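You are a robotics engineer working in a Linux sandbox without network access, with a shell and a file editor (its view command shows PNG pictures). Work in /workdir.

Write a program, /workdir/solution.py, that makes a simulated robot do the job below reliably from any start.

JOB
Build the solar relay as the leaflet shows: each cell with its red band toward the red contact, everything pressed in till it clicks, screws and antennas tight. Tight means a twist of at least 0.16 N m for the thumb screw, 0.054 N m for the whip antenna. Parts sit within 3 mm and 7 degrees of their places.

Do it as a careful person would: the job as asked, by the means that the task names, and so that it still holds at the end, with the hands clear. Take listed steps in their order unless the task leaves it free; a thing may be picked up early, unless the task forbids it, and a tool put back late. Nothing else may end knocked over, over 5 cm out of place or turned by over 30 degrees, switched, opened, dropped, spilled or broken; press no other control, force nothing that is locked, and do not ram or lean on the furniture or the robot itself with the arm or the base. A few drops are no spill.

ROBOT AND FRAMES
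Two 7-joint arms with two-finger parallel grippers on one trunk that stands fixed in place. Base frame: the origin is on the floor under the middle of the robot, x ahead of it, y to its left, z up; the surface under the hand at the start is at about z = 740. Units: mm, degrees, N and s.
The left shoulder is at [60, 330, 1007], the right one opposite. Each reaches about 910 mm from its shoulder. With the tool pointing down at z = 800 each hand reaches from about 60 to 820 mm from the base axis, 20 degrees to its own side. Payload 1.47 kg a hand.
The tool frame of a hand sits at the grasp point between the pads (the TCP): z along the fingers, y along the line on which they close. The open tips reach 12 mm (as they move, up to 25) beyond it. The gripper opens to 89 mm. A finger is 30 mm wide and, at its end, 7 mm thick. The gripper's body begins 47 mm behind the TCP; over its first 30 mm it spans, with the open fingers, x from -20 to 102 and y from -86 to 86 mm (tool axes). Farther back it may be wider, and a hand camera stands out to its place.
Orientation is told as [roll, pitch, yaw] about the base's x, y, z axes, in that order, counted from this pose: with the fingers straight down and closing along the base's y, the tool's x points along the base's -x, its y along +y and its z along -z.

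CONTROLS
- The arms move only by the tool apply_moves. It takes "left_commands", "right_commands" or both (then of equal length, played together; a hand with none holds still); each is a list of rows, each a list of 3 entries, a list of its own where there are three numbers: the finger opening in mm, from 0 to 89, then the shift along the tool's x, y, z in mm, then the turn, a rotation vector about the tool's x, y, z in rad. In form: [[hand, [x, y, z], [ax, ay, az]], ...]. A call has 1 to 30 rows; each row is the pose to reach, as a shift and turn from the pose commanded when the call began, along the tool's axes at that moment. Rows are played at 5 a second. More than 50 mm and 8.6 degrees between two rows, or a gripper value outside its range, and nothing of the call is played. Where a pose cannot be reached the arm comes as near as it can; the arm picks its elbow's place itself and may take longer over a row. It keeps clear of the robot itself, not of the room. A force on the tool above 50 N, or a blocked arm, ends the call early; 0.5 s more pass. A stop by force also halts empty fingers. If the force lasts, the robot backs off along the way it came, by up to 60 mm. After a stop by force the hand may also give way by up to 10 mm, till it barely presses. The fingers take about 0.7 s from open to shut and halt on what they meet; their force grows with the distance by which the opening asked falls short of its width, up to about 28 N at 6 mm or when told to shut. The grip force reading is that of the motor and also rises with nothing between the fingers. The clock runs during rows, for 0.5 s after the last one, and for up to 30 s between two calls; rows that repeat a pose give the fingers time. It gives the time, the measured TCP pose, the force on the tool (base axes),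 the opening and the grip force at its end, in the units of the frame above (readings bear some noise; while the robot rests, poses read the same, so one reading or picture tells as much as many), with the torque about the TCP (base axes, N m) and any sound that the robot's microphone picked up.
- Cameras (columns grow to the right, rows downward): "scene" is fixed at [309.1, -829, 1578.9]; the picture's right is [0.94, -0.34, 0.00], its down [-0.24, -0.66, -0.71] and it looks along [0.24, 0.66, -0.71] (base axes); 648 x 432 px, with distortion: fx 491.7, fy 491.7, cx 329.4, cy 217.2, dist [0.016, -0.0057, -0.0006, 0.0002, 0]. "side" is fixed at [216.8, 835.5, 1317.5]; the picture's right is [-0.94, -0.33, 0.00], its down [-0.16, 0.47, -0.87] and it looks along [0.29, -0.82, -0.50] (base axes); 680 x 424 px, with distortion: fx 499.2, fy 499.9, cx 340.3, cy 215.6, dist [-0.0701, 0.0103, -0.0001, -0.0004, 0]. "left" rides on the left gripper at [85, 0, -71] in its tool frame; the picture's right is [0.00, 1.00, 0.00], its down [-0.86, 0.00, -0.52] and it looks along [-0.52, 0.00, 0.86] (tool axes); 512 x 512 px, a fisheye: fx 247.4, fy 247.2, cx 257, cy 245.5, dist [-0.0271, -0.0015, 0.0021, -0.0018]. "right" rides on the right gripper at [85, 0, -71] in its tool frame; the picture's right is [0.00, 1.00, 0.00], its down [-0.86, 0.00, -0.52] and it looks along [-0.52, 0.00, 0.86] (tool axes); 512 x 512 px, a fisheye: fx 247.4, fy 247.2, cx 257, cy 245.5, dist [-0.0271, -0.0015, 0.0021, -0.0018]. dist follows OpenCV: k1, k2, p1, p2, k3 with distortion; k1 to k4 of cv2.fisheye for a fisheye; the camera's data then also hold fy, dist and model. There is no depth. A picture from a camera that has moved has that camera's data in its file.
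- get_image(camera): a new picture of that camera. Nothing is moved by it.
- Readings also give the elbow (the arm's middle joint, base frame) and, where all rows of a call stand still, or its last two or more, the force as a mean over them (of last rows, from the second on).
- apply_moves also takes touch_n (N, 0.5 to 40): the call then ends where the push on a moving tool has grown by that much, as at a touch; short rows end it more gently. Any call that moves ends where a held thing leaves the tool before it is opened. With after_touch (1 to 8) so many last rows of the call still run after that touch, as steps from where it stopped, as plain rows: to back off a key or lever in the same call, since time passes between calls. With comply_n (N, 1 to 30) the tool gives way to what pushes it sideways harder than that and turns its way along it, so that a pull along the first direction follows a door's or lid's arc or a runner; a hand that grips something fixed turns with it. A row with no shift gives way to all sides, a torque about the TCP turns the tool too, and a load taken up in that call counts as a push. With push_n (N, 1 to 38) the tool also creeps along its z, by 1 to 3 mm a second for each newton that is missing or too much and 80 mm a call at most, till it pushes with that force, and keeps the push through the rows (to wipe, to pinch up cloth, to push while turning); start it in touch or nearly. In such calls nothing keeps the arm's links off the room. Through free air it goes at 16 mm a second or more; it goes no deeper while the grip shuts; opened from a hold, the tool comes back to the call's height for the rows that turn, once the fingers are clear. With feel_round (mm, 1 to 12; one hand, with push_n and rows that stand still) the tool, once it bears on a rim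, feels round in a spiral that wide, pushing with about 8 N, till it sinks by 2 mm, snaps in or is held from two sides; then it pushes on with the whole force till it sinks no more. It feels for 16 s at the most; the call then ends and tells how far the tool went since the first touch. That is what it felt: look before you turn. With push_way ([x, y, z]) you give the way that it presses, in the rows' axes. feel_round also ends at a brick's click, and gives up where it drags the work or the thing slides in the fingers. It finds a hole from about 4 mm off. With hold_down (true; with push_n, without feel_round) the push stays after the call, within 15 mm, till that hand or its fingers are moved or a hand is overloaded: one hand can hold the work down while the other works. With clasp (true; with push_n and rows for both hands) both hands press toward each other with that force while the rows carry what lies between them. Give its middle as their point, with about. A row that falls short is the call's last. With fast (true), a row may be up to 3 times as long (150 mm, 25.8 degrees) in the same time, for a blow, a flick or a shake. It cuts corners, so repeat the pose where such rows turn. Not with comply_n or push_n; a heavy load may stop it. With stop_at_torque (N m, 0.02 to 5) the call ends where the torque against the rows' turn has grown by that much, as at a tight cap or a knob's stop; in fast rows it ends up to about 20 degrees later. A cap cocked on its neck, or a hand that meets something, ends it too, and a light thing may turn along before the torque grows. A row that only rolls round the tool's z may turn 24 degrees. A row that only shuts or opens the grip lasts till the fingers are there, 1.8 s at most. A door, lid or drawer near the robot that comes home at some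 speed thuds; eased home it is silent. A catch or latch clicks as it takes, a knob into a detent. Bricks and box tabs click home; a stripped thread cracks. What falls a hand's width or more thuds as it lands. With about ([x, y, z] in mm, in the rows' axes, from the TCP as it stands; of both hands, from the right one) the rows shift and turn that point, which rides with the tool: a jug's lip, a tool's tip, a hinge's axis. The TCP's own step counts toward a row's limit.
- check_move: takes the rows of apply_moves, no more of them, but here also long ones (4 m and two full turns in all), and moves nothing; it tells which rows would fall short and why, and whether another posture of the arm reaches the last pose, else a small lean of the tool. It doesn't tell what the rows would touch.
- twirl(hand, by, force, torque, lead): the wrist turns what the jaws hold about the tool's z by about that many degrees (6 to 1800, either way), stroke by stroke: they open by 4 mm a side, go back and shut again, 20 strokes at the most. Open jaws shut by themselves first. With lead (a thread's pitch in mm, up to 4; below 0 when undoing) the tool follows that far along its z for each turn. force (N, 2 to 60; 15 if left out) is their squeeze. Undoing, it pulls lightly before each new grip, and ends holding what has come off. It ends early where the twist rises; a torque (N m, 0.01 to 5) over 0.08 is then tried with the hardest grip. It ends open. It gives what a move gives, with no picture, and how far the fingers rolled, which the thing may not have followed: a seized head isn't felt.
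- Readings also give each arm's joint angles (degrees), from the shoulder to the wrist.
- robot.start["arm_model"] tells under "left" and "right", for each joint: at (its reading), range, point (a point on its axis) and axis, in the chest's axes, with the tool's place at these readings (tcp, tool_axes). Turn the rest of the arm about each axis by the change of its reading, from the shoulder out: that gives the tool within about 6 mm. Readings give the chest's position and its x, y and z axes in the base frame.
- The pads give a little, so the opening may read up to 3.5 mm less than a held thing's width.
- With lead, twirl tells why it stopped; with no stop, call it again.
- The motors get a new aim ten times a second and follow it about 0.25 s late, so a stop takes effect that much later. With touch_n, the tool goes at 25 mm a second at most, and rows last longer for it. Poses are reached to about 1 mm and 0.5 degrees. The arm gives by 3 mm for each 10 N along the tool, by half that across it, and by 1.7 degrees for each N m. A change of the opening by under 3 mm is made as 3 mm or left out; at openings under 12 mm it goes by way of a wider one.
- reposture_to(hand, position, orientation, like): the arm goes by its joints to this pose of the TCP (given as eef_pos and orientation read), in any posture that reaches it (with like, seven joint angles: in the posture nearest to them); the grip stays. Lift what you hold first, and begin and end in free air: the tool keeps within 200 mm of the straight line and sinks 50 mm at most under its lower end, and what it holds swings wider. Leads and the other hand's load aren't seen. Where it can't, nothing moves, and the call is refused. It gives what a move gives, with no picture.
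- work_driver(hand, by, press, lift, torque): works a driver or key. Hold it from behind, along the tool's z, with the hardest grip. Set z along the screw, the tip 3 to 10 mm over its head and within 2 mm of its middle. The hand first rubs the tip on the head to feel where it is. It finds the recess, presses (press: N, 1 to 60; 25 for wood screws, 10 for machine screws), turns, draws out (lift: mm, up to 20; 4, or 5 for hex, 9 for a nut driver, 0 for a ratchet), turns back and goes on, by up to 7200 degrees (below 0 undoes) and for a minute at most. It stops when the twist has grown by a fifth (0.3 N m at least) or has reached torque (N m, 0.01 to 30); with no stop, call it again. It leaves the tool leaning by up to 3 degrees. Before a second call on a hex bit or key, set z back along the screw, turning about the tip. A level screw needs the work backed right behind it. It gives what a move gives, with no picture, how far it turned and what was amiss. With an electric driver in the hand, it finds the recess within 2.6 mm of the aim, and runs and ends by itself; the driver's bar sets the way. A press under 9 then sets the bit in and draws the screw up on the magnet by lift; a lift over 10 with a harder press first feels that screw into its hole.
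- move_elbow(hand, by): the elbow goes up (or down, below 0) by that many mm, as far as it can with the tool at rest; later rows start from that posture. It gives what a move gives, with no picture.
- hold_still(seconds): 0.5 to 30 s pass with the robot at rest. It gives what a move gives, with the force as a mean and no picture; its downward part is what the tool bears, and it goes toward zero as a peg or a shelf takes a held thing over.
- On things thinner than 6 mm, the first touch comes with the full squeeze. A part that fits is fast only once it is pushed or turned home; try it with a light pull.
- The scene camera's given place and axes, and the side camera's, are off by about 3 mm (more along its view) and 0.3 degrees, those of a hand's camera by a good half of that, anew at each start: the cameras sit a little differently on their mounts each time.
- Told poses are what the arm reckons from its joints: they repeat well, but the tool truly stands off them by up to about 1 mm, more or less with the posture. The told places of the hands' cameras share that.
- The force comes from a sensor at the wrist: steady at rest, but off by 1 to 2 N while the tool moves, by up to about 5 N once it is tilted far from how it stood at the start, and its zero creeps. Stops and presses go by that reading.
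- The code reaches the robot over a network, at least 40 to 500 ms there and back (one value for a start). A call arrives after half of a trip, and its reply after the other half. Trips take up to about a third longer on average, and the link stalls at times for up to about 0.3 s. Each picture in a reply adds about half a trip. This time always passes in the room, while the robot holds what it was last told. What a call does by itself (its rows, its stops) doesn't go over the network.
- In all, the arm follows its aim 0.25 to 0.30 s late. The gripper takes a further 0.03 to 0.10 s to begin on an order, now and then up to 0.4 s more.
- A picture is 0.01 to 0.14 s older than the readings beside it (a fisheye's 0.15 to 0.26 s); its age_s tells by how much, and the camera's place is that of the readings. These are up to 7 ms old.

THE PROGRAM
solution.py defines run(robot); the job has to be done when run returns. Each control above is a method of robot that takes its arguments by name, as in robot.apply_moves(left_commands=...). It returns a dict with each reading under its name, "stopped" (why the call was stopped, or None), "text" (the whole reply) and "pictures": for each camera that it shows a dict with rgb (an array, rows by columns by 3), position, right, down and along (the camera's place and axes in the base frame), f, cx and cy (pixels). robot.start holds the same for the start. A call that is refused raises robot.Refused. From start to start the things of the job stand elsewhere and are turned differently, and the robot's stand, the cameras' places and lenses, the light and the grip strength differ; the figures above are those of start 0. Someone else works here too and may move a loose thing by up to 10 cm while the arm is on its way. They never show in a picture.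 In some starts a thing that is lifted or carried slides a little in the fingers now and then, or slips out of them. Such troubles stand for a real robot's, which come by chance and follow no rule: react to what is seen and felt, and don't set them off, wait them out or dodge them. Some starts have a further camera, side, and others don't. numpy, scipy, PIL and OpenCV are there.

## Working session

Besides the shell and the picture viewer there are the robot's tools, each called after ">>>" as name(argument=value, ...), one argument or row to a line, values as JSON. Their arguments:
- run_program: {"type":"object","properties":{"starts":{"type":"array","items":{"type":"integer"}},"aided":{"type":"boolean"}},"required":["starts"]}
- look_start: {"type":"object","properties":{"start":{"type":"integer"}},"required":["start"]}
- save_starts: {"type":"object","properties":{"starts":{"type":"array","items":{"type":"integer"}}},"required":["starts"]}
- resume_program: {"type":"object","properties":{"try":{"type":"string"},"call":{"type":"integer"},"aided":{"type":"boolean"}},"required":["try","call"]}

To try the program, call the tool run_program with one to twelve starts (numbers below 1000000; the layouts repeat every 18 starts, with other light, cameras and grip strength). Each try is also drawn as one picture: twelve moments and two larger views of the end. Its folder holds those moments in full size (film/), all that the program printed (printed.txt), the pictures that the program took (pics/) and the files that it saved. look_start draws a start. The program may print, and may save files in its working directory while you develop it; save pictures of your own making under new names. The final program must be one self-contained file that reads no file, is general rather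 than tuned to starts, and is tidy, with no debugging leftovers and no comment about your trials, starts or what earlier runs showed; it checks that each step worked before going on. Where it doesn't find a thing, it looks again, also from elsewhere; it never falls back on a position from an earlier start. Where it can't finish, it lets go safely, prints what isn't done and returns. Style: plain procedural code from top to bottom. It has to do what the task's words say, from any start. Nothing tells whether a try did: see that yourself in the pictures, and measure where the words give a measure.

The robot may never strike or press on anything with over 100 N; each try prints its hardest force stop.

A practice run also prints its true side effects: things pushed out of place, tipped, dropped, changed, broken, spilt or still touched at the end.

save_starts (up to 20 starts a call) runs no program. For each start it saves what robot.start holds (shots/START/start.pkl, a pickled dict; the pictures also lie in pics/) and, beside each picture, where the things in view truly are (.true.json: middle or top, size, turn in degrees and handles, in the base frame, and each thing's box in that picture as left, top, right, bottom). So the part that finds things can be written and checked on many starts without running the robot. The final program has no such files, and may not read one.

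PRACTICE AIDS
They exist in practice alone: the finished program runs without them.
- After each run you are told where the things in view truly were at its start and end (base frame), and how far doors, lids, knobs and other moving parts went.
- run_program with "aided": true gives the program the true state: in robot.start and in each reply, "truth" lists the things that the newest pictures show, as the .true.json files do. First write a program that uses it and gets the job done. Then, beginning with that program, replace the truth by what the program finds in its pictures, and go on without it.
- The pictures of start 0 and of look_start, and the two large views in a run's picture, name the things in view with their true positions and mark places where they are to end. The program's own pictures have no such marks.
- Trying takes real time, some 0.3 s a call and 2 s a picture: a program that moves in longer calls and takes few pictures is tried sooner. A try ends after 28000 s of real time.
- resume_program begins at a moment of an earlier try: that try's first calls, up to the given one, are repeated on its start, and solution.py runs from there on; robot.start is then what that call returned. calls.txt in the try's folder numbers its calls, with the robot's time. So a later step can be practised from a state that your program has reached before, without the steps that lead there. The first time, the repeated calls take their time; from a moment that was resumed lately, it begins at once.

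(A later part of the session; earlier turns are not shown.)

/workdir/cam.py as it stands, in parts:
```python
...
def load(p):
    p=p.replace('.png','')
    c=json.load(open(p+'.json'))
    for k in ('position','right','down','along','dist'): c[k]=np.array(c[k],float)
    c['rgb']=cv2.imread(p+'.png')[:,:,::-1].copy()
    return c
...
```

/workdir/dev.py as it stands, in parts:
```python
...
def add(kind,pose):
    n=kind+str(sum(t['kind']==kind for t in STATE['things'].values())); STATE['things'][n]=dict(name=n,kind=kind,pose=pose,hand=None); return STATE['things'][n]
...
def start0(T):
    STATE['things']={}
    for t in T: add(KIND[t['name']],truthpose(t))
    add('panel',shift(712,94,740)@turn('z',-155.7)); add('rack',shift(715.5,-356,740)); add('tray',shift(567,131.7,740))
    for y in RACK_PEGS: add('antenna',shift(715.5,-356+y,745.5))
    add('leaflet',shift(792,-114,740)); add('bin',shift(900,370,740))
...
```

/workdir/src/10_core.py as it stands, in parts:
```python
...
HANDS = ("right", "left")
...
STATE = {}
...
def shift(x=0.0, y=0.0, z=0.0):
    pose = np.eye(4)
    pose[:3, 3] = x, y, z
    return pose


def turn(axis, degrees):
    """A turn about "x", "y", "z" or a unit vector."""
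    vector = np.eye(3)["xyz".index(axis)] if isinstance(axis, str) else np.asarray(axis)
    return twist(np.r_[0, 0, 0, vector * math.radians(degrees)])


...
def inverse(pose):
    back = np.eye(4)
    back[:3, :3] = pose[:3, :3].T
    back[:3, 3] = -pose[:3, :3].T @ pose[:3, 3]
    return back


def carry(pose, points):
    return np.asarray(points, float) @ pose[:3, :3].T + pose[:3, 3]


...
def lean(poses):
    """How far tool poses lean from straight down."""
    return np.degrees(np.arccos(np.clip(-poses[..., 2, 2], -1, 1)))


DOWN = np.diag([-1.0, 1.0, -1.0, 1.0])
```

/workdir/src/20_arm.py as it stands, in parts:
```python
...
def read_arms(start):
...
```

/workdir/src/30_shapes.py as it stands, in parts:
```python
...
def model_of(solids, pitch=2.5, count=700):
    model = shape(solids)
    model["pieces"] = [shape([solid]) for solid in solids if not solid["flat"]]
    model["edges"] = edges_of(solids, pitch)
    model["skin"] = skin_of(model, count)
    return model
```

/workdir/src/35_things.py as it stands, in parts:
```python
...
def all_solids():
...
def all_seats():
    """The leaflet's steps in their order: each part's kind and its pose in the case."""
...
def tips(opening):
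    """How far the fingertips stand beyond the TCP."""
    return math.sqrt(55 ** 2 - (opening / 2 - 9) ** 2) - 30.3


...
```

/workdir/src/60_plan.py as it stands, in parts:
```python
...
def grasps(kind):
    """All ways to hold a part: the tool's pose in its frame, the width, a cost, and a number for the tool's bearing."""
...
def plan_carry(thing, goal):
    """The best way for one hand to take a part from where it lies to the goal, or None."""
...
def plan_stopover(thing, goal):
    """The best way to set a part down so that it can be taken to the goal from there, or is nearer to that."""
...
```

```bash
cd /workdir && cat src/60_plan.py dev.py ex.py build.sh
```

```text
# ---------------------------------------------------------------- choosing a grasp

ACROSS_X = turn("z", 90)


def module_pinches(kind):
    length, width = CANS[kind][:2]
    return [(shift(0, 1.5, 14.5) @ ACROSS_X, length, (width / 2, 4), 0), (shift(0, 1.5, 14.5), width, (length / 2, 4), 0.3),
            (shift(0, 0, 8.8) @ ACROSS_X, 28, (15, 0), 2.5), (shift(0, 0, 8.8), 32, (13, 0), 2.5)]


def pinches(kind):
    """Where a part may be pinched: a frame whose y is the closing line, the width, the half sizes of the patch, a cost."""
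    if kind in SOCKETS:
        return module_pinches(kind)
    return dict(
        cell=[(np.eye(4), 18, (0, 13), 0)],
        fuse=[(shift(z=14) @ ACROSS_X, 19, (2.5, 5.5), 0), (shift(z=14), 6, (9, 5.5), 0.5)],
        capsule=[(shift(z=22), 16, (0, 7), 0), (shift(z=8), 16, (0, 7), 0)],
        keeper=[(shift(z=7), 13, (13, 4), 0), (shift(z=6) @ turn("x", 90), 12, (13, 5), 1),
                (shift(z=7) @ ACROSS_X, 62, (6, 4), 3)],
        lid=[(shift(z=41), 18, (11, 8), 0), (shift(z=41) @ ACROSS_X, 24, (8, 8), 0.5)],
        screw=[(shift(z=46), 23, (0, 5), 0)],
        panel=[(shift(z=14), 56, (13, 2.5), 0)],
        vent=[(shift(z=11.5), 18, (0, 4.5), 0)],
        antenna=[(shift(z=78), 9.5, (0, 14), 0), (shift(z=48), 10, (0, 14), 1.5)])[kind]


@functools.cache
def spins(kind):
    """The turns of a part that leave it as it was."""
    count = dict(cell=24, capsule=24, screw=24, vent=24, antenna=24, fuse=2, keeper=2, panel=2).get(kind, 1)
    turns = [turn("z", 360 * k / count) for k in range(count)]
    if kind == "capsule":
        turns += [spin @ shift(z=30) @ turn("x", 180) for spin in turns]
    return np.array(turns)


@functools.cache
def grasps(kind):
    """All ways to hold a part: the tool's pose in its frame, the width, a cost, and a number for the tool's bearing."""
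    part = STATE["models"][kind]
    found = dict(pose=[], width=[], cost=[], bearing=[])
    bearings = itertools.product(pinches(kind), range(0, 360, 10), (0, 180))
    for bearing, ((frame, width, (length, height), cost), pitch, flip) in enumerate(bearings):
        patch = np.array([(x, 0, z) for x in np.linspace(-length, length, 5) for z in np.linspace(-height, height, 7)])
        fingers, palm = hand_points(round(width + 2))[0][::2], hand_shape(width + 2, fingers=False)
        variants = []
        for offset, depth in itertools.product((0, -7, 7), (-1, 1, 2.5, 4, 5.5, 8, 11, 15)):
            local = turn("y", pitch) @ turn("z", flip) @ DOWN @ shift(offset, 0, depth - tips(width))
            on_pad = carry(inverse(local), patch)
            share = ((np.abs(on_pad[:, 0]) < 14.5) & (on_pad[:, 2] < tips(width) - 1.2)).mean()
            if share > 0.3:
                variants.append((cost + 4 * (1 - share) ** 2 + 0.1 * abs(offset) + 0.02 * depth, frame @ local))
        for worth, pose in sorted(variants, key=lambda variant: variant[0])[:14]:
            if (distance(part, carry(pose, fingers)).min() > 0.7
                    and distance(palm, carry(inverse(pose), part["corners"])).min() > 2):
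                for key, value in zip(found, (pose, width, worth, bearing)):
                    found[key].append(value)
    return {key: np.array(values) for key, values in found.items()}


def crowding(maps, poses, width, gap):
    """A cost for tool poses by how near the hand comes to things, shut or opened by gap; infinite where it would touch."""
    fingers, body = hand_points(round(width + gap))
    fingers = np.r_[fingers, hand_points(round(width))[0]]
    costs = np.full(len(poses), np.inf)
    free = np.flatnonzero(headroom(maps[0], poses, fingers[::9]) > 0.9)
    free = free[headroom(maps[0], poses[free], fingers) > 0.9]
    free = free[headroom(maps[2], poses[free], body) > 4]
    costs[free] = sum(cost * (headroom(heights, poses[free], fingers[::3]) < 0.9)
                      for heights, cost in ((maps[1], 1.0), (maps[2], 0.3)))
    return costs


def approaches(hand, kind, poses, maps, chosen, gap=6, per_degree=0.025, roll=45):
    """For the chosen grasps and each of these poses of the part: what it costs to have the hand there."""
    table = {key: values[chosen] for key, values in grasps(kind).items()}
    tools = (np.asarray(poses)[None] @ table["pose"][:, None]).astype(np.float32)
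    wrists = tools[..., :3, 3] - 260 * tools[..., :3, 2] - STATE["arms"][hand]["point"][0]
    possible = ((lean(tools) < 76) & (np.abs(tools[..., 2, 1]) < math.sin(math.radians(roll)))
                & (np.linalg.norm(wrists, axis=-1) < 745))
    costs = np.where(possible, per_degree * lean(tools), np.inf)
    for width in np.unique(table["width"]):
        these = possible & (table["width"] == width)[:, None]
        costs[these] += crowding(maps, tools[these], width, gap)
    rows, columns = np.nonzero(np.isfinite(costs))
    if len(rows):
        _, first, back = np.unique(table["bearing"][rows] * len(poses) + columns, return_index=True, return_inverse=True)
        joints, awkward = postures(hand, tools[rows[first], columns[first]].astype(float))
        awkward[arm_room(maps, hand, joints) < 15] = np.inf
        costs[rows, columns] += awkward[back]
    return costs


def best_approaches(hand, kind, pose, maps, **options):
    """For every grasp: the least cost of holding a part at this pose, and the spin of the part that gives it."""
    costs = approaches(hand, kind, pose @ spins(kind), maps, slice(None), **options)
    return costs.min(1), spins(kind)[costs.argmin(1)]


def best_picks(hand, thing, maps):
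    """For every grasp: the cost of picking the part up so, its spin, and how much wider the fingers come down."""
    kind = thing["kind"]
    wide, wide_spins = best_approaches(hand, kind, thing["pose"], maps, gap=12)
    narrow, narrow_spins = best_approaches(hand, kind, thing["pose"], maps, gap=6)
    tight = narrow + 1.5 < wide
    return (grasps(kind)["cost"] + np.minimum(wide, narrow + 1.5),
            np.where(tight[:, None, None], narrow_spins, wide_spins), np.where(tight, 6, 12))


def best_places(hand, kind, goal, maps):
    return best_approaches(hand, kind, goal, maps, per_degree=0.02 if kind in ("screw", "fuse") else 0.08, roll=12)


def make_plan(hand, kind, picks, index, spin, cost):
    """A plan: the tool stands at the part's pose times pick, and the part is to end at the goal times turned."""
    table = grasps(kind)
    return dict(hand=hand, cost=cost, width=table["width"][index], gap=picks[2][index],
                pick=picks[1][index] @ table["pose"][index], turned=spin @ inverse(picks[1][index]))


def plan_carry(thing, goal):
    """The best way for one hand to take a part from where it lies to the goal, or None."""
    kind, maps, plans = thing["kind"], relief(standing(thing)), []
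    for hand in HANDS:
        picks = best_picks(hand, thing, maps)
        if np.isfinite(picks[0]).any():
            places, place_spins = best_places(hand, kind, goal, maps)
            costs = picks[0] + places + 0.3 * STATE["aside"][hand]
            best = costs.argmin()
            if np.isfinite(costs[best]):
                plans.append(make_plan(hand, kind, picks, best, place_spins[best], costs[best]))
    return min(plans, key=lambda plan: plan["cost"], default=None)


def free_spots(maps, radius):
    """A few places on the table with room around them, in easy reach of both hands."""
    room = cv2.distanceTransform((maps[0] < TABLE + 1).astype(np.uint8), cv2.DIST_L2, 3)
    grid = np.array(list(itertools.product(range(360, 660, 15), range(-560, 300, 15))))
    free = room[tuple((grid - MAP_CORNER).T)] - radius
    worth = np.where(free > 20, np.minimum(free, 90) - 0.12 * np.hypot(*(grid - (440, -40)).T), -np.inf)
    spots = []
    while len(spots) < 5 and np.isfinite(worth.max()):
        spots.append(grid[worth.argmax()])
        worth[np.hypot(*(grid - spots[-1]).T) < 110] = -np.inf
    return spots


def plan_stopover(thing, goal):
    """The best way to set a part down so that it can be taken to the goal from there, or is nearer to that."""
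    kind, maps = thing["kind"], relief(standing(thing))
    table, turns = grasps(kind), spins(kind)
    stops = np.array([shift(x, y, TABLE) @ turn("z", yaw) @ rest for x, y in free_spots(maps, model(thing)["radius"])
                      for rest in rests(kind) for yaw in range(0, 360, 30 if len(turns) < 24 or abs(rest[2, 2]) < 0.9 else 360)])
    if not len(stops):
        return None
    spun = (stops[:, None] @ turns).reshape(-1, 4, 4)

    def by_stop(hand, costs, **options):
        ranked = np.argsort(costs)[:np.isfinite(costs).sum()]
        chosen = ranked[np.sort(np.unique(table["bearing"][ranked], return_index=True)[1])][:30]
        totals = costs[chosen, None] + approaches(hand, kind, spun, maps, chosen, roll=8, **options)
        return chosen, totals.reshape(len(chosen), len(stops), len(turns))

    upright = (stops[:, None] @ turns)[..., 2, :3] @ goal[2, :3]
    onward = 30 + np.degrees(np.arccos(np.clip(upright.max(1), -1, 1))) / 4
    for hand in HANDS:
        totals = by_stop(hand, table["cost"] + best_places(hand, kind, goal, maps)[0], gap=12)[1]
        onward = np.minimum(onward, totals.min((0, 2), initial=np.inf))
    plans = []
    for hand in HANDS:
        picks = best_picks(hand, thing, maps)
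        chosen, totals = by_stop(hand, picks[0])
        totals = totals + onward[:, None] + 0.3 * STATE["aside"][hand]
        if np.isfinite(totals).any():
            index, stop, spin = np.unravel_index(totals.argmin(), totals.shape)
            plans.append(dict(make_plan(hand, kind, picks, chosen[index], turns[spin], totals.min()), stop=stops[stop]))
    return min(plans, key=lambda plan: plan["cost"], default=None)


import pickle, time
KIND={'relay case':'case','drying capsule':'capsule','relay lid':'lid','radio module':'radio','position module':'position','charger module':'charger','sensor module':'sensor','lithium cell':'cell','fuse':'fuse','cell keeper':'keeper','thumb screw':'screw','vent cap':'vent'}
def add(kind,pose):
    n=kind+str(sum(t['kind']==kind for t in STATE['things'].values())); STATE['things'][n]=dict(name=n,kind=kind,pose=pose,hand=None); return STATE['things'][n]
def truthpose(t):
    k=KIND[t['name']]; m=STATE['models'][k]; R=turn('z',t['yaw'])
    if k=='cell': R=R@turn('x',-90)
    elif t['tilt']>60: R=R@(turn('x',90) if k=='fuse' else turn('y',-90))
    return shift(*t['centre'])@R@shift(*-m['middle'])
def start0(T):
    STATE['things']={}
    for t in T: add(KIND[t['name']],truthpose(t))
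    add('panel',shift(712,94,740)@turn('z',-155.7)); add('rack',shift(715.5,-356,740)); add('tray',shift(567,131.7,740))
    for y in RACK_PEGS: add('antenna',shift(715.5,-356+y,745.5))
    add('leaflet',shift(792,-114,740)); add('bin',shift(900,370,740))
def odd(r):
    return [l for l in r['text'].split('\n') if not l.startswith(('left_','right_','chest','time','taken')) and 'joints allow' not in l]
_order=order
def order(control,**a):
    r=_order(control,**a); ls=odd(r)
    if ls: print('     >>',control,ls)
    return r
_look=look
def look(hand):
    p=order('get_image',camera=hand)['pictures'][hand]; v=view_from(hand,p); n=STATE['n']=STATE.get('n',0)+1
    d={k:x for k,x in v.items() if k not in ('hand','image')}; d['rgb']=p['rgb']; d['cast']=STATE['casts'][hand]; d['things']=STATE['things']; d['truth']=STATE['now'].get('truth'); d['tag']=STATE.get('tag')
    v['n']=n; pickle.dump(d,open(f'view{n:03d}.pkl','wb')); return v
def six(T):
    s=untwist(T); return np.r_[s[:3],np.degrees(s[3:])].round(2)
def rep(h,tag='',ref=None):
    r=STATE['now']; print('  ',tag,r[h+'_eef_pos'] if ref is None else (tool(h)[:3,3]-ref[:3,3]).round(2),'F',r[h+'_force'],'T',r[h+'_torque'],'open',r[h+'_opening'],r[h+'_gripper_force'],'t',r['time'])
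def begin0(robot):
    np.set_printoptions(suppress=True,linewidth=200)
    STATE.update(robot=robot,now=dict(robot.start),grip={h:89. for h in HANDS},aside={h:False for h in HANDS},mounts={h:MOUNT for h in HANDS},casts={h:np.ones(3,np.float32) for h in HANDS})
    read_arms(robot.start); STATE['tables']=colour_tables(); STATE['models']={k:model_of(v) for k,v in all_solids().items()}
def fetch(thing,plan):
    hand=plan['hand']; set_grip(hand,plan['width']+plan['gap'])
    hover=lifted(thing['pose']@plan['pick'],40)
    back=-hover[:3,0]*[1,1,0]
    for over in (shift(*unit(back)*70+25*UP)@hover,shift(*(hover[:3,1]*60+30*UP))@hover,shift(*(-hover[:3,1]*60+30*UP))@hover):
        if np.isfinite(postures(hand,[over])[1][0]) and headroom(relief(standing())[2],over,travel_points(hand))[0]>5: break
    travel(hand,over); vs=[look(hand)]; glide(hand,hover); vs.append(look(hand))
    pose,sup=fit([(v,model(thing)) for v in vs],thing['pose'],[4,4,1.5,1,1,8],(10,6,4,2.5,1.5),screens(thing))
    print('   found',vs[0]['n'],six(inverse(thing['pose'])@pose),round(sup,2)); thing['pose']=pose
    T=pose@plan['pick']; glide(hand,lifted(T,18),step=15); settle(hand,lifted(T,18)); move(hand,T,step=6,touch_n=5); rep(hand,'down',T)
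    set_grip(hand,0); rep(hand,'shut',T)
    d=untwist(inverse(tool(hand))@T)*[1,0,1,0,1,0]
    thing.update(hand=hand,width=plan['width'],hold=twist(d)@inverse(plan['pick']))
    move(hand,lifted(tool(hand),25),step=12); rep(hand,'up',T)
def inhand(thing,v):
    hand=thing['hand']; P,sup=fit([(v,model(thing))],tool(hand)@thing['hold'],[2,.3,1,.3,3,.3],(6,4,2.5,1.5),axes=tool(hand))
    H=inverse(tool(hand))@P; c=shift(*carry(thing['hold'],model(thing)['middle']))
    print('   inhand',v['n'],six(inverse(c)@H@inverse(thing['hold'])@c),round(sup,2)); return H
def put(thing,plan):
    hand=plan['hand']; T=plan['stop']@plan['turned']@inverse(thing['hold'])
    travel(hand,lifted(T,25)); inhand(thing,look(hand)); glide(hand,lifted(T,5),step=12); move(hand,lifted(T,-3),step=1.5,touch_n=2); rep(hand,'put',T)
    thing.update(hand=None,pose=plan['stop']@plan['turned']); set_grip(hand,plan['width']+8); move(hand,lifted(tool(hand),35),step=15)
ENTRY=dict(fuse=8,cell=15,capsule=12,keeper=7,lid=6,screw=41,panel=12,vent=7,antenna=7)
def run(robot):
    begin0(robot); start0(robot.start['truth']); case=STATE['things']['case0']
    for h in HANDS:
        vs=[view_from(h,robot.start['pictures'][h])]; set_grip(h,25); vs.append(look(h)); print(h,calibrate(h,vs),six(STATE['mounts'][h]@inverse(MOUNT)),STATE['mounts'][h][:3,3])
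    used={}
    for kind,seat in all_seats():
      thing=STATE['things'][kind+str(used.get(kind,0))]; used[kind]=used.get(kind,0)+1; STATE['tag']=thing['name']
      for attempt in range(3):
       try:
        if thing['pose'] is None: thing['pose']=truthpose([t for t in order('get_image',camera='scene')['truth'] if KIND[t['name']]==kind][used[kind]-1])
        plan=plan_carry(thing,case['pose']@seat)
        if plan is None:
            plan=plan_stopover(thing,case['pose']@seat); print(thing['name'],'stopover',plan['hand'],plan['cost'],plan['stop'][:3,3]); fetch(thing,plan); put(thing,plan); continue
        hand=plan['hand']; print(thing['name'],hand,plan['cost'].round(1),'lean',lean(thing['pose']@plan['pick']).round(),'t',STATE['now']['time']); fetch(thing,plan)
        e=ENTRY.get(kind,7.5); goal=lambda: case['pose']@seat@plan['turned']@inverse(thing['hold'])
        travel(hand,lifted(goal(),e+18)); v=look(hand)
        if STATE['things']['lid0'].get('on'):
            lid=STATE['things']['lid0']; P,sup=fit([(v,model(lid))],lid['pose'],[4,4,1.5,.3,.3,2],screens=screens(lid,case)); lid['pose']=P; P=P@shift(z=-20)
        else: P,sup=fit([(v,model(case))],case['pose'],[4,4,1.5,.3,.3,2],screens=screens(case))
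        print('   case',v['n'],six(inverse(case['pose'])@P),round(sup,2),P[:3,3].round(1)); case['pose']=P
        H=inhand(thing,v)
        if kind in ('screw','antenna'): thing['hold']=H
        T=goal(); glide(hand,lifted(T,e+3),step=12); settle(hand,lifted(T,e+3)); rep(hand,'over',T)
        move(hand,lifted(T,-3),step=1.5,touch_n=3); rep(hand,'touch',T)
        way=(-tool(hand)[2,:3]).tolist()
        if kind not in ('screw','antenna'):
          for f in (8,16,24,32):
            r=move(hand,tool(hand),rest=5,push_n=f,push_way=way); rep(hand,f'push {f}',T)
            if 'click' in r['text']: break
        look(hand)
        thing.update(hand=None,pose=case['pose']@seat,on=True); set_grip(hand,plan['width']+6); rep(hand,'open',T); move(hand,lifted(tool(hand),35),step=15); look(hand)
        if kind in ('screw','antenna'):
            top=thing['pose']@shift(z=(45 if kind=='screw' else 72)+24.7)@DOWN
            Ts=np.array([top@turn('z',a) for a in range(0,360,30)]); q,c=postures('right',Ts); k=np.argmin(c+abs(q[:,6])/100); hand='right'
            set_grip(hand,35); travel(hand,lifted(Ts[k],35)); look(hand); move(hand,lifted(Ts[k],3),step=6,touch_n=4); rep(hand,'on top',Ts[k])
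            for n in range(3):
                j=STATE['now'][hand+'_joint angles']; r=order('twirl',hand=hand,by=1440,lead=1,force=25,torque=.2 if kind=='screw' else .07); rep(hand,'twirl',Ts[k]); print(j,r[hand+'_joint angles'])
                if r['stopped'] or 'twist' in r['text']: break
            move(hand,lifted(tool(hand),35),step=15); look(hand)
        break
       except Trouble as x: print('TROUBLE',x)
    for h in HANDS: park(h)
#!/bin/bash
# ./build.sh            final program;   ./build.sh ex.py   with dev helpers and an experiment
cd /workdir
if [ -z "$1" ]; then cat src/*.py > solution.py; else cat src/*.py dev.py "$@" > solution.py; fi
python -m py_compile solution.py && wc -l solution.py
```

```bash
cd /workdir && cat off.py t.py; cat runs/008_start0/printed.txt | cut -c1-220; ls v pics start0/pics runs/008_start0
```

```text
import glob,pickle,time,sys
for f in sorted(glob.glob('/workdir/src/*.py')): exec(compile(open(f).read(),f,'exec'))
import meas; from meas import sheet,save
STATE['tables']=colour_tables()
def mk(c,opening=None,gain=1):
    v={k:c[k] for k in ('f','fy','cx','cy','dist')}; v['camera']=meas.campose(c); v['image']=(c['rgb']*gain).astype(np.float32)
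    v['tool']=c['tool']; v['opening']=c['opening']; v['hand']=(hand_shape(c['opening']),c['tool']); return v
def draw(view,model,pose,s=4,reach=3,screens=(),size=None,gam=.7):
    f=match_edges(view,model,pose,reach,list(screens))
    c=pixels(view,carry(inverse(view['camera'])@pose,model['corners'])); lo=np.clip(c.min(0)-8,0,500).astype(int); hi=np.clip(c.max(0)+8,10,511).astype(int)
    if size:
        m=(lo+hi)//2; r=max(hi-lo)//2; s=size/(2*r); lo=m-r; hi=m+r
    im=cv2.warpAffine(view['image'],np.array([[s,0,-lo[0]*s],[0,s,-lo[1]*s]],float),(size,size) if size else tuple(((hi-lo)*s).astype(int)),flags=cv2.INTER_CUBIC)
    im=(255*(np.clip(im,0,255)/255)**gam).astype(np.uint8)
    for p,t,w in zip(f['places'],f['targets'],f['weights']):
        a,b=((p-lo)*s*16).astype(int),((t-lo)*s*16).astype(int)
        if w>.1: cv2.line(im,tuple(a),tuple(b),(0,255,0),1,cv2.LINE_AA,4)
        cv2.circle(im,tuple(a),14,(255,0,255),-1,cv2.LINE_AA,4)
    return im
def dims(views,model,pose,which=None,reach=3,poses=None):
    poses=poses or [pose]*len(views)
    F=[match_edges(v,model,p,reach,[]) for v,p in zip(views,poses)]
    for i,so in enumerate(model['solids']):
        if which and i not in which: continue
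        c=np.r_[so['foot'],so['top']]; lo,hi=c.min(0),c.max(0)
        def res(x):
            out=[]
            for f,p in zip(F,poses):
                m=f['solid']==i; t=(f['points'][m]-lo)/(hi-lo)
                if so['flat']: t[:,2]=1
                g={k:f[k][m] for k in ('targets','normals')}; g['view']=f['view']; g['points']=f['points'][m]+(1-t)*x[:3]+t*x[3:]
                out.append(misses(g,inverse(f['view']['camera'])@p))
            return np.concatenate(out)
        w=np.concatenate([f['weights'][f['solid']==i] for f in F])
        if w.sum()<1: continue
        x=adjust(res,w,np.zeros(6),np.full(6,1.5),1.5); x=adjust(res,w,x,np.full(6,1.5),.8); a,b=lo+x[:3],hi+x[3:]
        print(f"{i:2d} {NAMES[so['colour']]:6s} mid {(a+b)[0]/2:6.1f} {(a+b)[1]/2:6.1f} size {(b-a)[0]:5.1f} {(b-a)[1]:5.1f} z {a[2]:5.1f} {b[2]:5.1f} | d {x.round(1)} w {w.sum():.0f}")
def colours(views,model,pose):
    out={}
    for v in views:
        seen=inverse(v['camera'])@pose; sk=model['skin']; k=np.argmax(SIGHTS@unit(inverse(seen)[:3,3]-model['middle']))
        P=carry(seen,sk['points']); m=(sk['shown'][k]>.3*sk['shown'].max())&~covered(v,P,[v['hand']])
        if not m.any(): continue
        for c,p in zip(sk['colours'][m],sample(v['image'],pixels(v,P[m]))): out.setdefault(c,[]).append(p)
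    for c,p in out.items():
        p=np.array(p); p=p[np.argsort(p.sum(1))]; n=len(p)
        print('   ',NAMES[c],n,[p[int(n*a):int(n*b)+1].mean(0).round().astype(int).tolist() for a,b in ((.05,.2),(.4,.6),(.8,.95))],'fit',STATE['tables'][c,bins(p)].mean().round(2))
def allviews(run='006_start0',pat='*'):
    return {f.split('/')[-1][:-4]:mk(meas.L(f.split('/')[-1][:-4],run)) for f in sorted(glob.glob(f'runs/{run}/{pat}.pkl')) if 'fing' not in f}
def seeing(V,P,far=230,n=8):
    out=[]
    for k,v in V.items():
        p=carry(inverse(v['camera']),[P]); u=pixels(v,p)[0]
        if np.linalg.norm(p)<far and np.hypot(*(u-255))<215 and not covered(v,p,[v['hand']])[0]: out.append((np.linalg.norm(p),k))
    return [V[k] for d,k in sorted(out)[:n]]
def study(V,solids,P,lee=[3,3,.01,.01,.01,8],n=6,far=230,size=250):
    m=model_of(solids,1.5); vs=seeing(V,P[:3,3],far,n+4)
    P,s=fit([(v,m) for v in vs],P,lee); print('pose',P[:3,3].round(2),round(heading(P),1),P[:3,2].round(3),'support',round(s,2),len(vs))
    dims(vs,m,P); colours(vs,m,P)
    ims=[draw(v,m,P,size=size) for v in vs[:n]]
    return ims+[ims[0]*0]*(n-len(ims))
from off import *
import json
exec(open('dev.py').read())
r=pickle.load(open('shots/0/start.pkl','rb')); read_arms(r); STATE['now']=r
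t=time.time(); STATE['models']={k:model_of(v) for k,v in all_solids().items()}; print(time.time()-t)
start0(json.load(open('shots/0/pics/000_scene.true.json'))['things'])
t=time.time(); maps=relief(standing()); print('relief',time.time()-t)
save('v/a.png',cv2.applyColorMap(np.clip((maps[0][280:1000,500:1650]-740)*4,0,255).astype(np.uint8),cv2.COLORMAP_TURBO)[::-1,::-1,::-1])
C=STATE['things']['case0']['pose']; used={}
for kind,seat in all_seats():
    th=STATE['things'][kind+str(used.get(kind,0))]; used[kind]=used.get(kind,0)+1
    t=time.time(); g=grasps(kind); t1=time.time(); p=plan_carry(th,C@seat)
    if p: print(th['name'],len(g['cost']),round(t1-t,1),round(time.time()-t1,1),p['hand'],p['cost'].round(1),p['width'],p['gap'],'lean',lean(th['pose']@p['pick']).round(),lean(C@seat@p['place']).round(),'tip',carry(p['place'],[0,0,tips(p['width'])]).round(1),(seat@p['place'])[:3,0].round(2))
    else: print(th['name'],None,round(time.time()-t1,1))
    th['pose']=C@seat
right 0.668959735722607 [-0.32  0.07 -1.37 -0.06 -0.03 -0.01] [ 84.72739959  -0.01670065 -72.31697482]
left 0.7615022349169638 [ 1.91  0.41 -0.03 -0.09  0.   -0.04] [ 86.91022889   0.24577806 -71.02811837]
radio0 left 0.3 lean 0.0 t 5.3
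   found 3 [ 0.66  0.17  0.57 -0.03 -0.02 -0.22] 0.55
   down [-0.62  0.08 -0.16] F [-0.1, 0.0, -0.1] T [0.0, -0.02, 0.0] open 27.6 0.0 t 28.5
   shut [-0.42  0.28 -0.06] F [-0.2, 0.2, 0.6] T [0.02, 0.02, 0.0] open 16.0 27.6 t 30.1
   up [-0.52  0.98 23.94] F [-0.2, 0.1, -0.7] T [0.0, -0.03, 0.0] open 16.0 27.9 t 31.6
   case 5 [-0.11 -0.57  0.67 -0.05 -0.02  0.18] 0.5 [ 578.4 -104.9  740.7]
   inhand 5 [ 0.28 -0.02  0.13  0.   -0.24 -0.01] 0.41
   over [ 0.18  0.36 10.62] F [0.2, -0.2, -0.4] T [0.04, 0.03, -0.01] open 16.0 28.4 t 45.6
     >> apply_moves ["stopped in row 6 (left hand): the force on the tool changed by as much as was asked; the commanded pose now lies on the row's line, as far along as the tool got"]
   touch [0.58 0.16 7.02] F [0.7, -0.5, 0.4] T [0.01, 0.0, 0.0] open 16.0 28.4 t 47.9
   push 8 [ 0.28 -0.44  5.62] F [-1.6, 2.0, 8.5] T [0.08, 0.1, 0.0] open 16.0 28.5 t 50.0
   push 16 [ 0.48 -0.14  5.42] F [-5.2, 5.3, 15.4] T [0.15, 0.2, -0.01] open 16.0 27.4 t 52.2
   push 24 [ 0.58 -0.24  3.12] F [-9.7, 9.0, 24.4] T [0.27, 0.33, -0.01] open 16.0 27.6 t 54.4
     >> apply_moves ['heard: snap']
   push 32 [ 0.78 -0.14 -0.78] F [-13.2, 12.4, 31.6] T [0.36, 0.49, -0.03] open 16.0 27.7 t 56.7
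   open [ 0.68 -0.04 -0.68] F [0.0, 0.0, 0.7] T [0.04, 0.07, 0.0] open 22.0 0.3 t 59.6
position0 right 0.8 lean 0.0 t 61.4
   found 8 [-0.03  0.51  1.28  0.26 -0.08 -0.33] 0.41
   down [-0.41 -0.11 -0.18] F [-0.4, 0.4, 0.0] T [-0.07, -0.05, 0.0] open 28.8 0.0 t 83.2
   shut [-0.41 -0.11  0.12] F [0.0, 0.5, 0.4] T [-0.08, 0.0, 0.0] open 16.8 27.6 t 84.8
   up [-0.91 -0.21 25.42] F [-0.1, 0.5, -0.3] T [-0.08, -0.01, -0.01] open 16.8 27.9 t 86.4
   case 10 [-1.12  0.66 -0.08  0.26  0.09 -0.05] 0.45 [ 579.1 -103.8  740.6]
   inhand 10 [ 1.25  0.    0.39 -0.    0.09  0.  ] 0.18
   over [-0.21  0.03 10.88] F [-0.3, 0.0, -0.1] T [-0.02, -0.05, 0.0] open 16.8 27.8 t 98.5
     >> apply_moves ["stopped in row 4 (right hand): the force on the tool changed by as much as was asked; the commanded pose now lies on the row's line, as far along as the tool got"]
   touch [ 0.29 -0.27  8.18] F [-0.6, 0.1, -0.1] T [-0.05, -0.04, -0.01] open 16.8 27.7 t 100.2
   push 8 [ 0.39 -0.27  6.28] F [-4.5, -0.7, 7.9] T [-0.12, 0.1, 0.0] open 16.8 28.0 t 102.4
   push 16 [ 0.39 -0.27  5.78] F [-8.7, -2.0, 15.7] T [-0.14, 0.22, 0.0] open 16.8 27.8 t 104.6
   push 24 [ 0.39 -0.37  3.98] F [-12.3, -3.1, 23.3] T [-0.2, 0.37, 0.01] open 16.8 27.9 t 106.8
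     >> apply_moves ['heard: snap']
   push 32 [ 1.09 -0.27 -0.52] F [-16.1, -4.8, 31.6] T [-0.22, 0.4, 0.01] open 16.8 27.6 t 109.1
   open [ 1.19 -0.37 -0.52] F [0.0, 0.5, -0.1] T [-0.09, 0.0, 0.0] open 22.8 0.1 t 112.2
charger0 left 0.7 lean 0.0 t 113.7
   found 13 [ 0.05 -0.03  0.46 -0.07 -0.08  0.08] 0.41
   down [0.6  0.62 1.05] F [0.4, -0.3, -0.6] T [0.03, 0.05, 0.0] open 28.0 0.0 t 133.8
   shut [0.4  0.62 0.65] F [0.3, -0.4, -0.3] T [0.06, 0.05, 0.0] open 16.0 28.2 t 135.3
   up [-0.2   0.62 24.95] F [0.3, -0.5, -0.6] T [0.07, 0.05, 0.0] open 16.0 27.9 t 137.0
   case 15 [ 0.23 -0.35 -0.35 -0.28 -0.01  0.08] 0.5 [ 578.8 -104.   740.2]
   inhand 15 [ 0.18 -0.02  0.09 -0.    0.61 -0.  ] 0.16
   over [ 0.39  0.39 10.31] F [0.3, -0.4, -0.6] T [0.06, 0.05, 0.01] open 16.0 28.2 t 148.1
     >> apply_moves ["stopped in row 4 (left hand): the force on the tool changed by as much as was asked; the commanded pose now lies on the row's line, as far along as the tool got"]
   touch [-0.01 -0.21  8.11] F [-0.1, -0.8, -0.5] T [0.03, 0.03, 0.0] open 16.0 28.0 t 149.9
   push 8 [-0.01 -0.31  6.41] F [-4.3, 1.7, 8.0] T [0.14, 0.14, 0.0] open 16.0 28.1 t 152.1
   push 16 [-0.01 -0.31  5.41] F [-8.2, 5.3, 15.7] T [0.22, 0.22, 0.0] open 16.0 27.7 t 154.3
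   push 24 [ 0.09 -0.31  3.61] F [-12.2, 9.3, 24.5] T [0.31, 0.37, 0.01] open 16.0 28.2 t 156.6
     >> apply_moves ['heard: snap']
   push 32 [ 0.89 -0.31 -0.79] F [-14.9, 13.3, 32.5] T [0.36, 0.4, 0.15] open 16.0 27.5 t 158.8
   open [ 1.09 -0.01 -0.79] F [0.4, 0.1, 0.0] T [0.04, 0.03, -0.01] open 22.0 0.0 t 161.8
sensor0 left 0.5 lean 0.0 t 163.5
   found 18 [ 0.43 -0.3   0.48  0.33 -0.1   0.22] 0.5
   down [-0.27  0.77  0.05] F [0.4, -0.4, -0.7] T [0.07, 0.06, 0.0] open 26.0 0.0 t 182.1
   shut [-0.17  0.57  0.55] F [0.5, -0.4, -0.5] T [0.07, 0.08, 0.0] open 14.0 28.0 t 183.6
   up [-0.47  0.67 25.05] F [0.3, -0.2, -0.9] T [0.03, 0.06, -0.01] open 14.0 28.2 t 185.2
   case 20 [ 0.82  0.87  1.25  0.04 -0.2   0.13] 0.41 [ 579.6 -104.8  741.5]
   inhand 20 [-0.1  -0.03 -0.03  0.    0.13 -0.01] 0.37
   over [-0.1  -0.17 10.72] F [0.3, -0.2, -1.0] T [0.04, 0.05, -0.01] open 14.0 28.0 t 199.3
     >> apply_moves ["stopped in row 5 (left hand): the force on the tool changed by as much as was asked; the commanded pose now lies on the row's line, as far along as the tool got"]
   touch [-0.8   0.13  6.82] F [0.1, 0.1, -0.9] T [0.06, 0.05, -0.01] open 14.0 27.3 t 201.2
   push 8 [-0.4  -0.27  5.22] F [-5.6, 5.6, 8.5] T [0.17, 0.18, 0.0] open 14.0 27.9 t 203.4
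   push 16 [-0.5  -0.27  4.72] F [-7.6, 8.1, 15.8] T [0.26, 0.27, -0.01] open 14.0 27.7 t 205.6
   push 24 [-0.5  -0.17  2.52] F [-11.4, 12.0, 24.4] T [0.4, 0.39, -0.01] open 14.0 27.7 t 207.9
     >> apply_moves ['heard: snap']
   push 32 [-0.3  -0.27 -1.78] F [-15.9, 16.7, 32.8] T [0.45, 0.46, 0.01] open 14.0 28.1 t 210.1
   open [-0.3  -0.17 -1.78] F [0.5, -0.1, -0.7] T [0.02, 0.08, 0.0] open 20.0 0.1 t 213.2
Traceback (most recent call last):
  File "solution.py", line 1148, in run
    plan=plan_stopover(thing,case['pose']@seat); print(thing['name'],'stopover',plan['hand'],plan['cost'],plan['stop'][:3,3]); fetch(thing,plan); put(thing,plan); continue
                                                                                ~~~~^^^^^^^^
TypeError: 'NoneType' object is not subscriptable
pics:

runs/008_start0:
calls.txt
film
film.png
pics
printed.txt
solution.py
view001.pkl
view002.pkl
view003.pkl
view004.pkl
view005.pkl
view006.pkl
view007.pkl
view008.pkl
view009.pkl
view010.pkl
view011.pkl
view012.pkl
view013.pkl
view014.pkl
view015.pkl
view016.pkl
view017.pkl
view018.pkl
view019.pkl
view020.pkl
view021.pkl
view022.pkl

start0/pics:
000_left.json
000_left.png
000_right.json
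000_right.png
000_scene.json
000_scene.png
000_side.json
000_side.png

v:
a.png
b.png
c.png
m0.png
m1.png
```

View /workdir/start0/pics/000_scene.png

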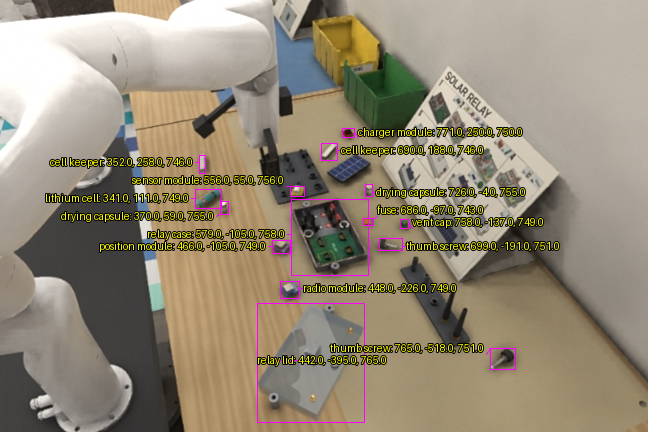

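```bash
cd /workdir && head -20 runs/008_start0/calls.txt | cut -c1-200; tail -8 runs/008_start0/calls.txt | cut -c1-200; cat meas.py; python - <<'E'
import pickle
r=pickle.load(open('shots/0/start.pkl','rb')); print(r.keys()); print(r['text'][:1500])
E
```

```text
1 2.7 s apply_moves
2 3.2 s get_image
3 5.3 s apply_moves
4 5.7 s get_image
5 8.8 s apply_moves
6 12.8 s reposture_to
7 18.5 s reposture_to
8 19.0 s get_image
9 21.1 s apply_moves
10 21.5 s get_image
11 23.1 s apply_moves
12 24.3 s apply_moves
13 25.6 s apply_moves
14 26.8 s apply_moves
15 28.5 s apply_moves
16 30.1 s apply_moves
17 31.6 s apply_moves
18 33.1 s apply_moves
19 38.4 s reposture_to
20 39.7 s apply_moves
118 203.4 s apply_moves
119 205.6 s apply_moves
120 207.9 s apply_moves
121 210.1 s apply_moves
122 210.7 s get_image
123 213.2 s apply_moves
124 214.8 s apply_moves
125 215.2 s get_image
from ba import *
MOUNT=np.array([[0.0019,-.8552,-.5183,85.04],[1,.0009,.0023,-.09],[-.0015,-.5183,.8552,-72.4],[0,0,0,1]])
def L(n,run='006_start0'):
    c=pickle.load(open(f'runs/{run}/{n}.pkl','rb'))
    if c['position'] is not None and 'tool' in c:
        c['position']=c['position']-np.array([-.797,-1.295,.665]); c=corr(c,np.load('six0r.npy'))
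    return c
def rect(c,F,z,w,h,s,cx=0,cy=0): return plane(c,carry(F,[cx,cy,z]),F[:3,0],-F[:3,1],w,h,s)
def grid(im,w,h,s,cx=0,cy=0,step=10,gam=.6):
    im=(255*(im/255.)**gam).astype(np.uint8).copy()
    xs=np.arange(math.ceil((cx-w/2)/step)*step,cx+w/2,step); ys=np.arange(math.ceil((cy-h/2)/step)*step,cy+h/2,step)
    for x in xs:
        u=int((x-cx+w/2)*s); cv2.putText(im,str(int(x)),(u-10,12),0,.4,(0,0,255),1)
        for y in ys: cv2.drawMarker(im,(u,int((cy+h/2-y)*s)),(0,255,255),0,5)
    for y in ys: cv2.putText(im,str(int(y)),(0,int((cy+h/2-y)*s)+4),0,.4,(0,0,255),1)
    return im
def sharp(cs,F,x,y,zs,w=14,h=None):
    out=[]
    for z in zs:
        st=np.array([rect(c,F,z,w,h or w,2,x,y).astype(float) for c in cs]); st=st-st.mean((1,2),keepdims=True)
        st=st.reshape(len(cs),-1); st/=np.linalg.norm(st,axis=1,keepdims=True)+1e-6
        cc=np.sort((st@st.T)[np.triu_indices(len(cs),1)]); out.append(cc[len(cc)*2//3:].mean())
    return round(zs[int(np.argmax(out))],2),round(max(out),2)
CASE=shift(579,-105,740)@turn('z',-91)
def cases(): return [L(f'case{k}') for k in range(18) if k not in ()  and glob.glob(f'runs/006_start0/case{k}.pkl')]
def look(c,P,w,h,s,gam=.5):
    "virtual pinhole view toward P, upright"
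    d=unit(np.array(P)-c['position']); r=unit(np.cross(d,UP)) if abs(d[2])<.97 else -c['right']; dn=np.cross(d,r)
    im=plane(c,P,r,dn,w,h,s); return (255*(im/255.)**gam).astype(np.uint8)
def sheet(ims,cols):
    ims=list(ims)
    while len(ims)%cols: ims.append(ims[0]*0)
    return np.vstack([np.hstack(ims[i:i+cols]) for i in range(0,len(ims),cols)])
dict_keys(['stopped', 'text', 'time', 'left_eef_pos', 'left_orientation', 'left_force', 'left_torque', 'left_opening', 'left_gripper_force', 'left_joint angles', 'left_elbow', 'right_eef_pos', 'right_orientation', 'right_force', 'right_torque', 'right_opening', 'right_gripper_force', 'right_joint angles', 'right_elbow', 'chest position', 'chest axes', 'pictures', 'arm_model'])
time: 0.0
left_eef_pos: [414.7, 204.3, 1021.4]
left_orientation: [0.0, 0.0, -0.1]
left_force: [0.0, 0.0, 0.2]
left_torque: [-0.01, 0.01, 0.0]
left_opening: 88.8
left_gripper_force: 0.0
left_joint angles: [38.0, -20.6, -16.0, 127.6, -5.9, 72.3, -155.3]
left_elbow: [25.3, 375.9, 1299.0]
right_eef_pos: [442.0, -137.1, 1038.8]
right_orientation: [0.0, 0.0, 0.0]
right_force: [0.0, 0.0, 0.1]
right_torque: [0.0, 0.0, 0.0]
right_opening: 88.8
right_gripper_force: 0.1
right_joint angles: [83.4, -16.4, -50.1, 115.4, -12.9, 75.6, -142.2]
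right_elbow: [94.1, -385.2, 1298.1]
chest position: [0.1, 0.1, 1007.0]
chest axes: [[1.0, -0.0002, 0.0], [0.0002, 1.0, 0.0], [0.0, 0.0, 1.0]]
```

View /workdir/runs/008_start0/film.png

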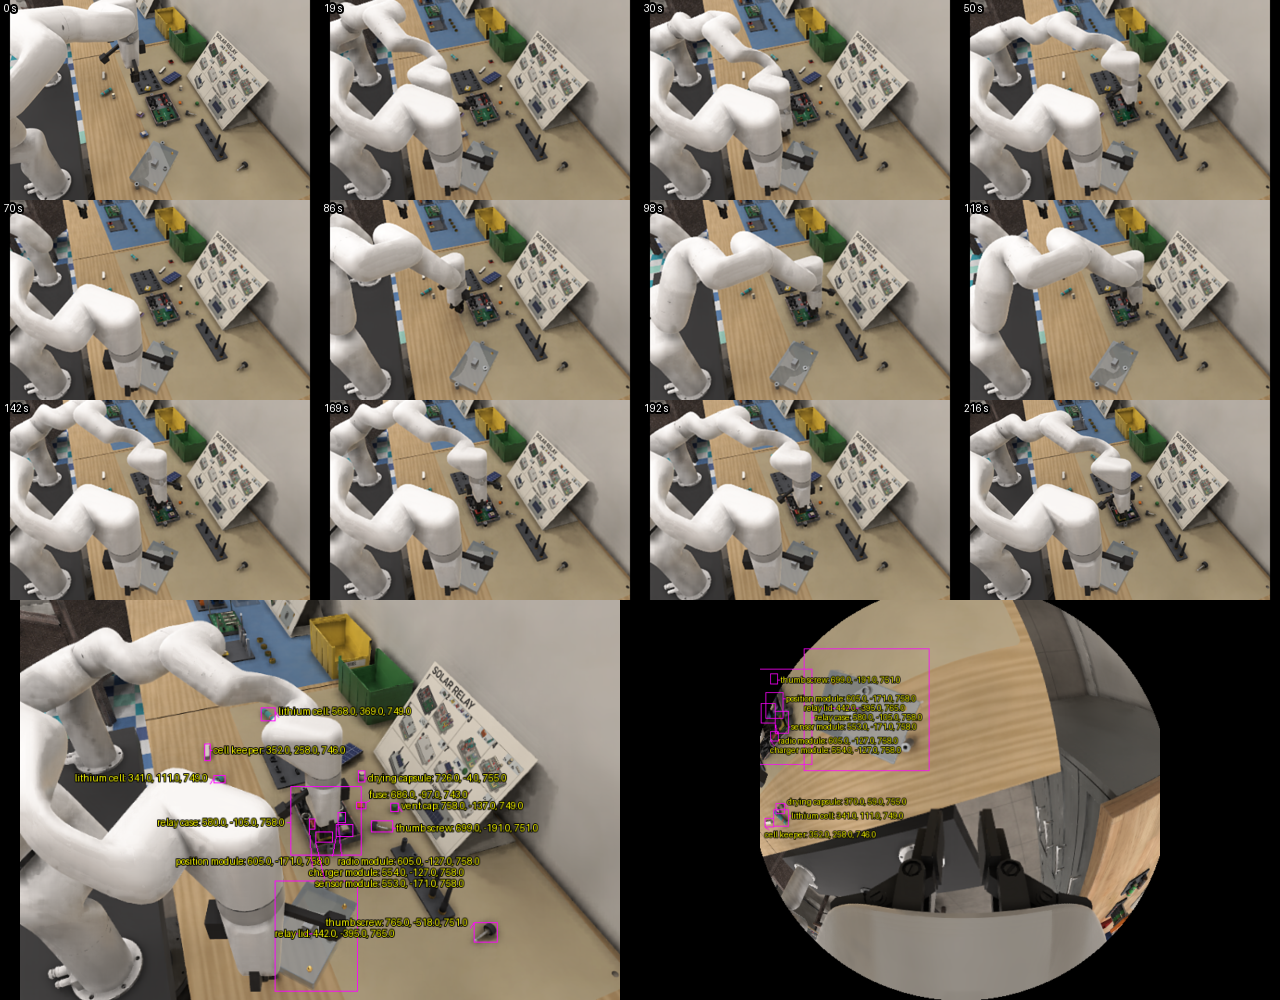

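```bash
cd /workdir && python - <<'E'
import re
s=open('src/60_plan.py').read()
s=s.replace('''        for offset, depth in itertools.product((0, -7, 7), (-1, 1, 2.5, 4, 5.5, 8, 11, 15)):
            local = turn("y", pitch) @ turn("z", flip) @ DOWN @ shift(offset, 0, depth - tips(width))
            on_pad = carry(inverse(local), patch)
            share = ((np.abs(on_pad[:, 0]) < 14.5) & (on_pad[:, 2] < tips(width) - 1.2)).mean()
            if share > 0.3:
                variants.append((cost + 4 * (1 - share) ** 2 + 0.1 * abs(offset) + 0.02 * depth, frame @ local))
        for worth, pose in sorted(variants, key=lambda variant: variant[0])[:14]:
''','''        for offset, depth in PAD_SPOTS + (CORNER_SPOTS if kind == "fuse" else []):
            local = turn("y", pitch) @ turn("z", flip) @ DOWN @ shift(offset, 0, depth - tips(width))
            on_pad = carry(inverse(local), patch)
            share = ((np.abs(on_pad[:, 0]) < 14.5) & (on_pad[:, 2] < tips(width) - 1.2)).mean()
            if share > 0.25:
                variants.append((cost + 4 * (1 - share) ** 2 + 0.1 * abs(offset) + 0.02 * depth, frame @ local))
        for worth, pose in variants:
''')
s=s.replace('''ACROSS_X = turn("z", 90)
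''','''ACROSS_X = turn("z", 90)
PAD_SPOTS = list(itertools.product((0, -7, 7), (-1, 1, 2.5, 4, 5.5, 8, 11, 15)))
CORNER_SPOTS = list(itertools.product((-13.5, -12.5, -11, 11, 12.5, 13.5), (1, 2, 3, 4, 5.5)))
''')
open('src/60_plan.py','w').write(s)
E
cat > t.py <<'E'
from off import *
import json
exec(open('dev.py').read())
r=pickle.load(open('shots/0/start.pkl','rb')); read_arms(r); STATE['now']=r; STATE['aside']={h:False for h in HANDS}
t=time.time(); STATE['models']={k:model_of(v) for k,v in all_solids().items()}; print(time.time()-t)
start0(json.load(open('shots/0/pics/000_scene.true.json'))['things'])
add('cell',shift(568,369,749)@turn('x',90))
C=STATE['things']['case0']['pose']; used={}
for kind,seat in all_seats():
    th=STATE['things'][kind+str(used.get(kind,0))]; used[kind]=used.get(kind,0)+1
    t=time.time(); g=grasps(kind); t1=time.time(); p=plan_carry(th,C@seat)
    if not p:
        p=plan_stopover(th,C@seat); print(th['name'],'STOP',p and (p['hand'],p['cost'],p['stop'][:3].round(1)),round(time.time()-t1,1))
        if p: th['pose']=p['stop']@p['turned']; p=plan_carry(th,C@seat)
    if p: 
        pl=p['turned']@p['pick']
        print(th['name'],len(g['cost']),round(t1-t,1),round(time.time()-t1,1),p['hand'],p['cost'].round(1),p['width'],p['gap'],'lean',lean(th['pose']@p['pick']).round(),lean(C@seat@pl).round(),'tip',carry(pl,[0,0,tips(p['width'])]).round(1),(seat@pl)[:3,0].round(2))
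    th['pose']=C@seat
E
python t.py
```

```text
1.644275188446045
radio0 3391 0.9 0.4 left 0.3 16 12 lean 0.0 0.0 tip [ 0.   1.5 10.5] [-0. -1.  0.]
position0 3484 0.9 0.4 right 0.5 17 12 lean 0.0 0.0 tip [ 0.   1.5 10.5] [0. 1. 0.]
charger0 3398 0.8 0.3 left 0.4 16 12 lean 0.0 0.0 tip [ 0.   1.5 10.5] [0. 1. 0.]
sensor0 3489 0.8 0.6 left 0.5 14 12 lean 0.0 0.0 tip [ 0.   1.5 10.5] [-0. -1.  0.]
fuse0 STOP ('right', np.float64(53.96), array([[  1.,   0.,   0., 405.],
       [  0.,   0.,  -1., -40.],
       [  0.,   1.,   0., 743.]])) 1.2
cell0 STOP None 0.4
cell1 960 0.0 0.3 left 1.3 18 12 lean 0.0 0.0 tip [ 0.   2.5 -0. ] [0. 1. 0.]
capsule0 3068 0.6 6.7 right 2.5 16 12 lean 10.0 10.0 tip [ 6.6  3.8 19.3] [0.85 0.49 0.17]
capsule1 3068 0.0 11.7 left 1.1 16 12 lean 0.0 0.0 tip [ 0.   0.  19.5] [ 0.71 -0.71  0.  ]
keeper0 3572 0.7 0.5 right 0.4 13 12 lean 0.0 0.0 tip [0.  0.  1.5] [-1.  0.  0.]
keeper1 3572 0.0 0.4 left 0.4 13 12 lean 0.0 0.0 tip [0.  0.  1.5] [-1.  0.  0.]
lid0 610 0.7 0.3 right 0.2 18 12 lean 0.0 0.0 tip [ 0.  0. 33.] [-1.  0.  0.]
screw0 STOP ('right', np.float64(2.8819164486563933), array([[  1. ,   0. ,   0. , 390. ],
       [  0. ,   0. ,  -1. ,  -9. ],
       [  0. ,   1. ,   0. , 751.6]])) 1.7
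screw0 1608 0.3 2.7 left 2.3 23 12 lean 20.0 70.0 tip [ 2.3 -0.  45.1] [ 0.34 -0.    0.94]
screw1 STOP ('right', np.float64(3.0515305824425756), array([[  1. ,   0. ,   0. , 390. ],
       [  0. ,   0. ,  -1. ,  -9. ],
       [  0. ,   1. ,   0. , 751.6]])) 1.7
screw1 1608 0.0 2.5 right 2.6 23 12 lean 30.0 60.0 tip [-2.2 -0.  44.8] [-0.5   0.    0.87]
panel0 1220 0.2 0.4 left 0.1 56 12 lean 0.0 0.0 tip [ 0.  0. 10.] [-1.  0.  0.]
vent0 1608 0.3 0.8 right 2.2 18 12 lean 10.0 10.0 tip [1.5 5.7 4.9] [ 0.25  0.95 -0.17]
antenna0 2150 0.5 3.0 right 0.3 9.5 12 lean 0.0 0.0 tip [ 0.  0. 67.] [-1.  0.  0.]
antenna1 2150 0.0 3.5 right 0.3 9.5 12 lean 0.0 0.0 tip [ 0.  0. 67.] [-1. -0.  0.]
```

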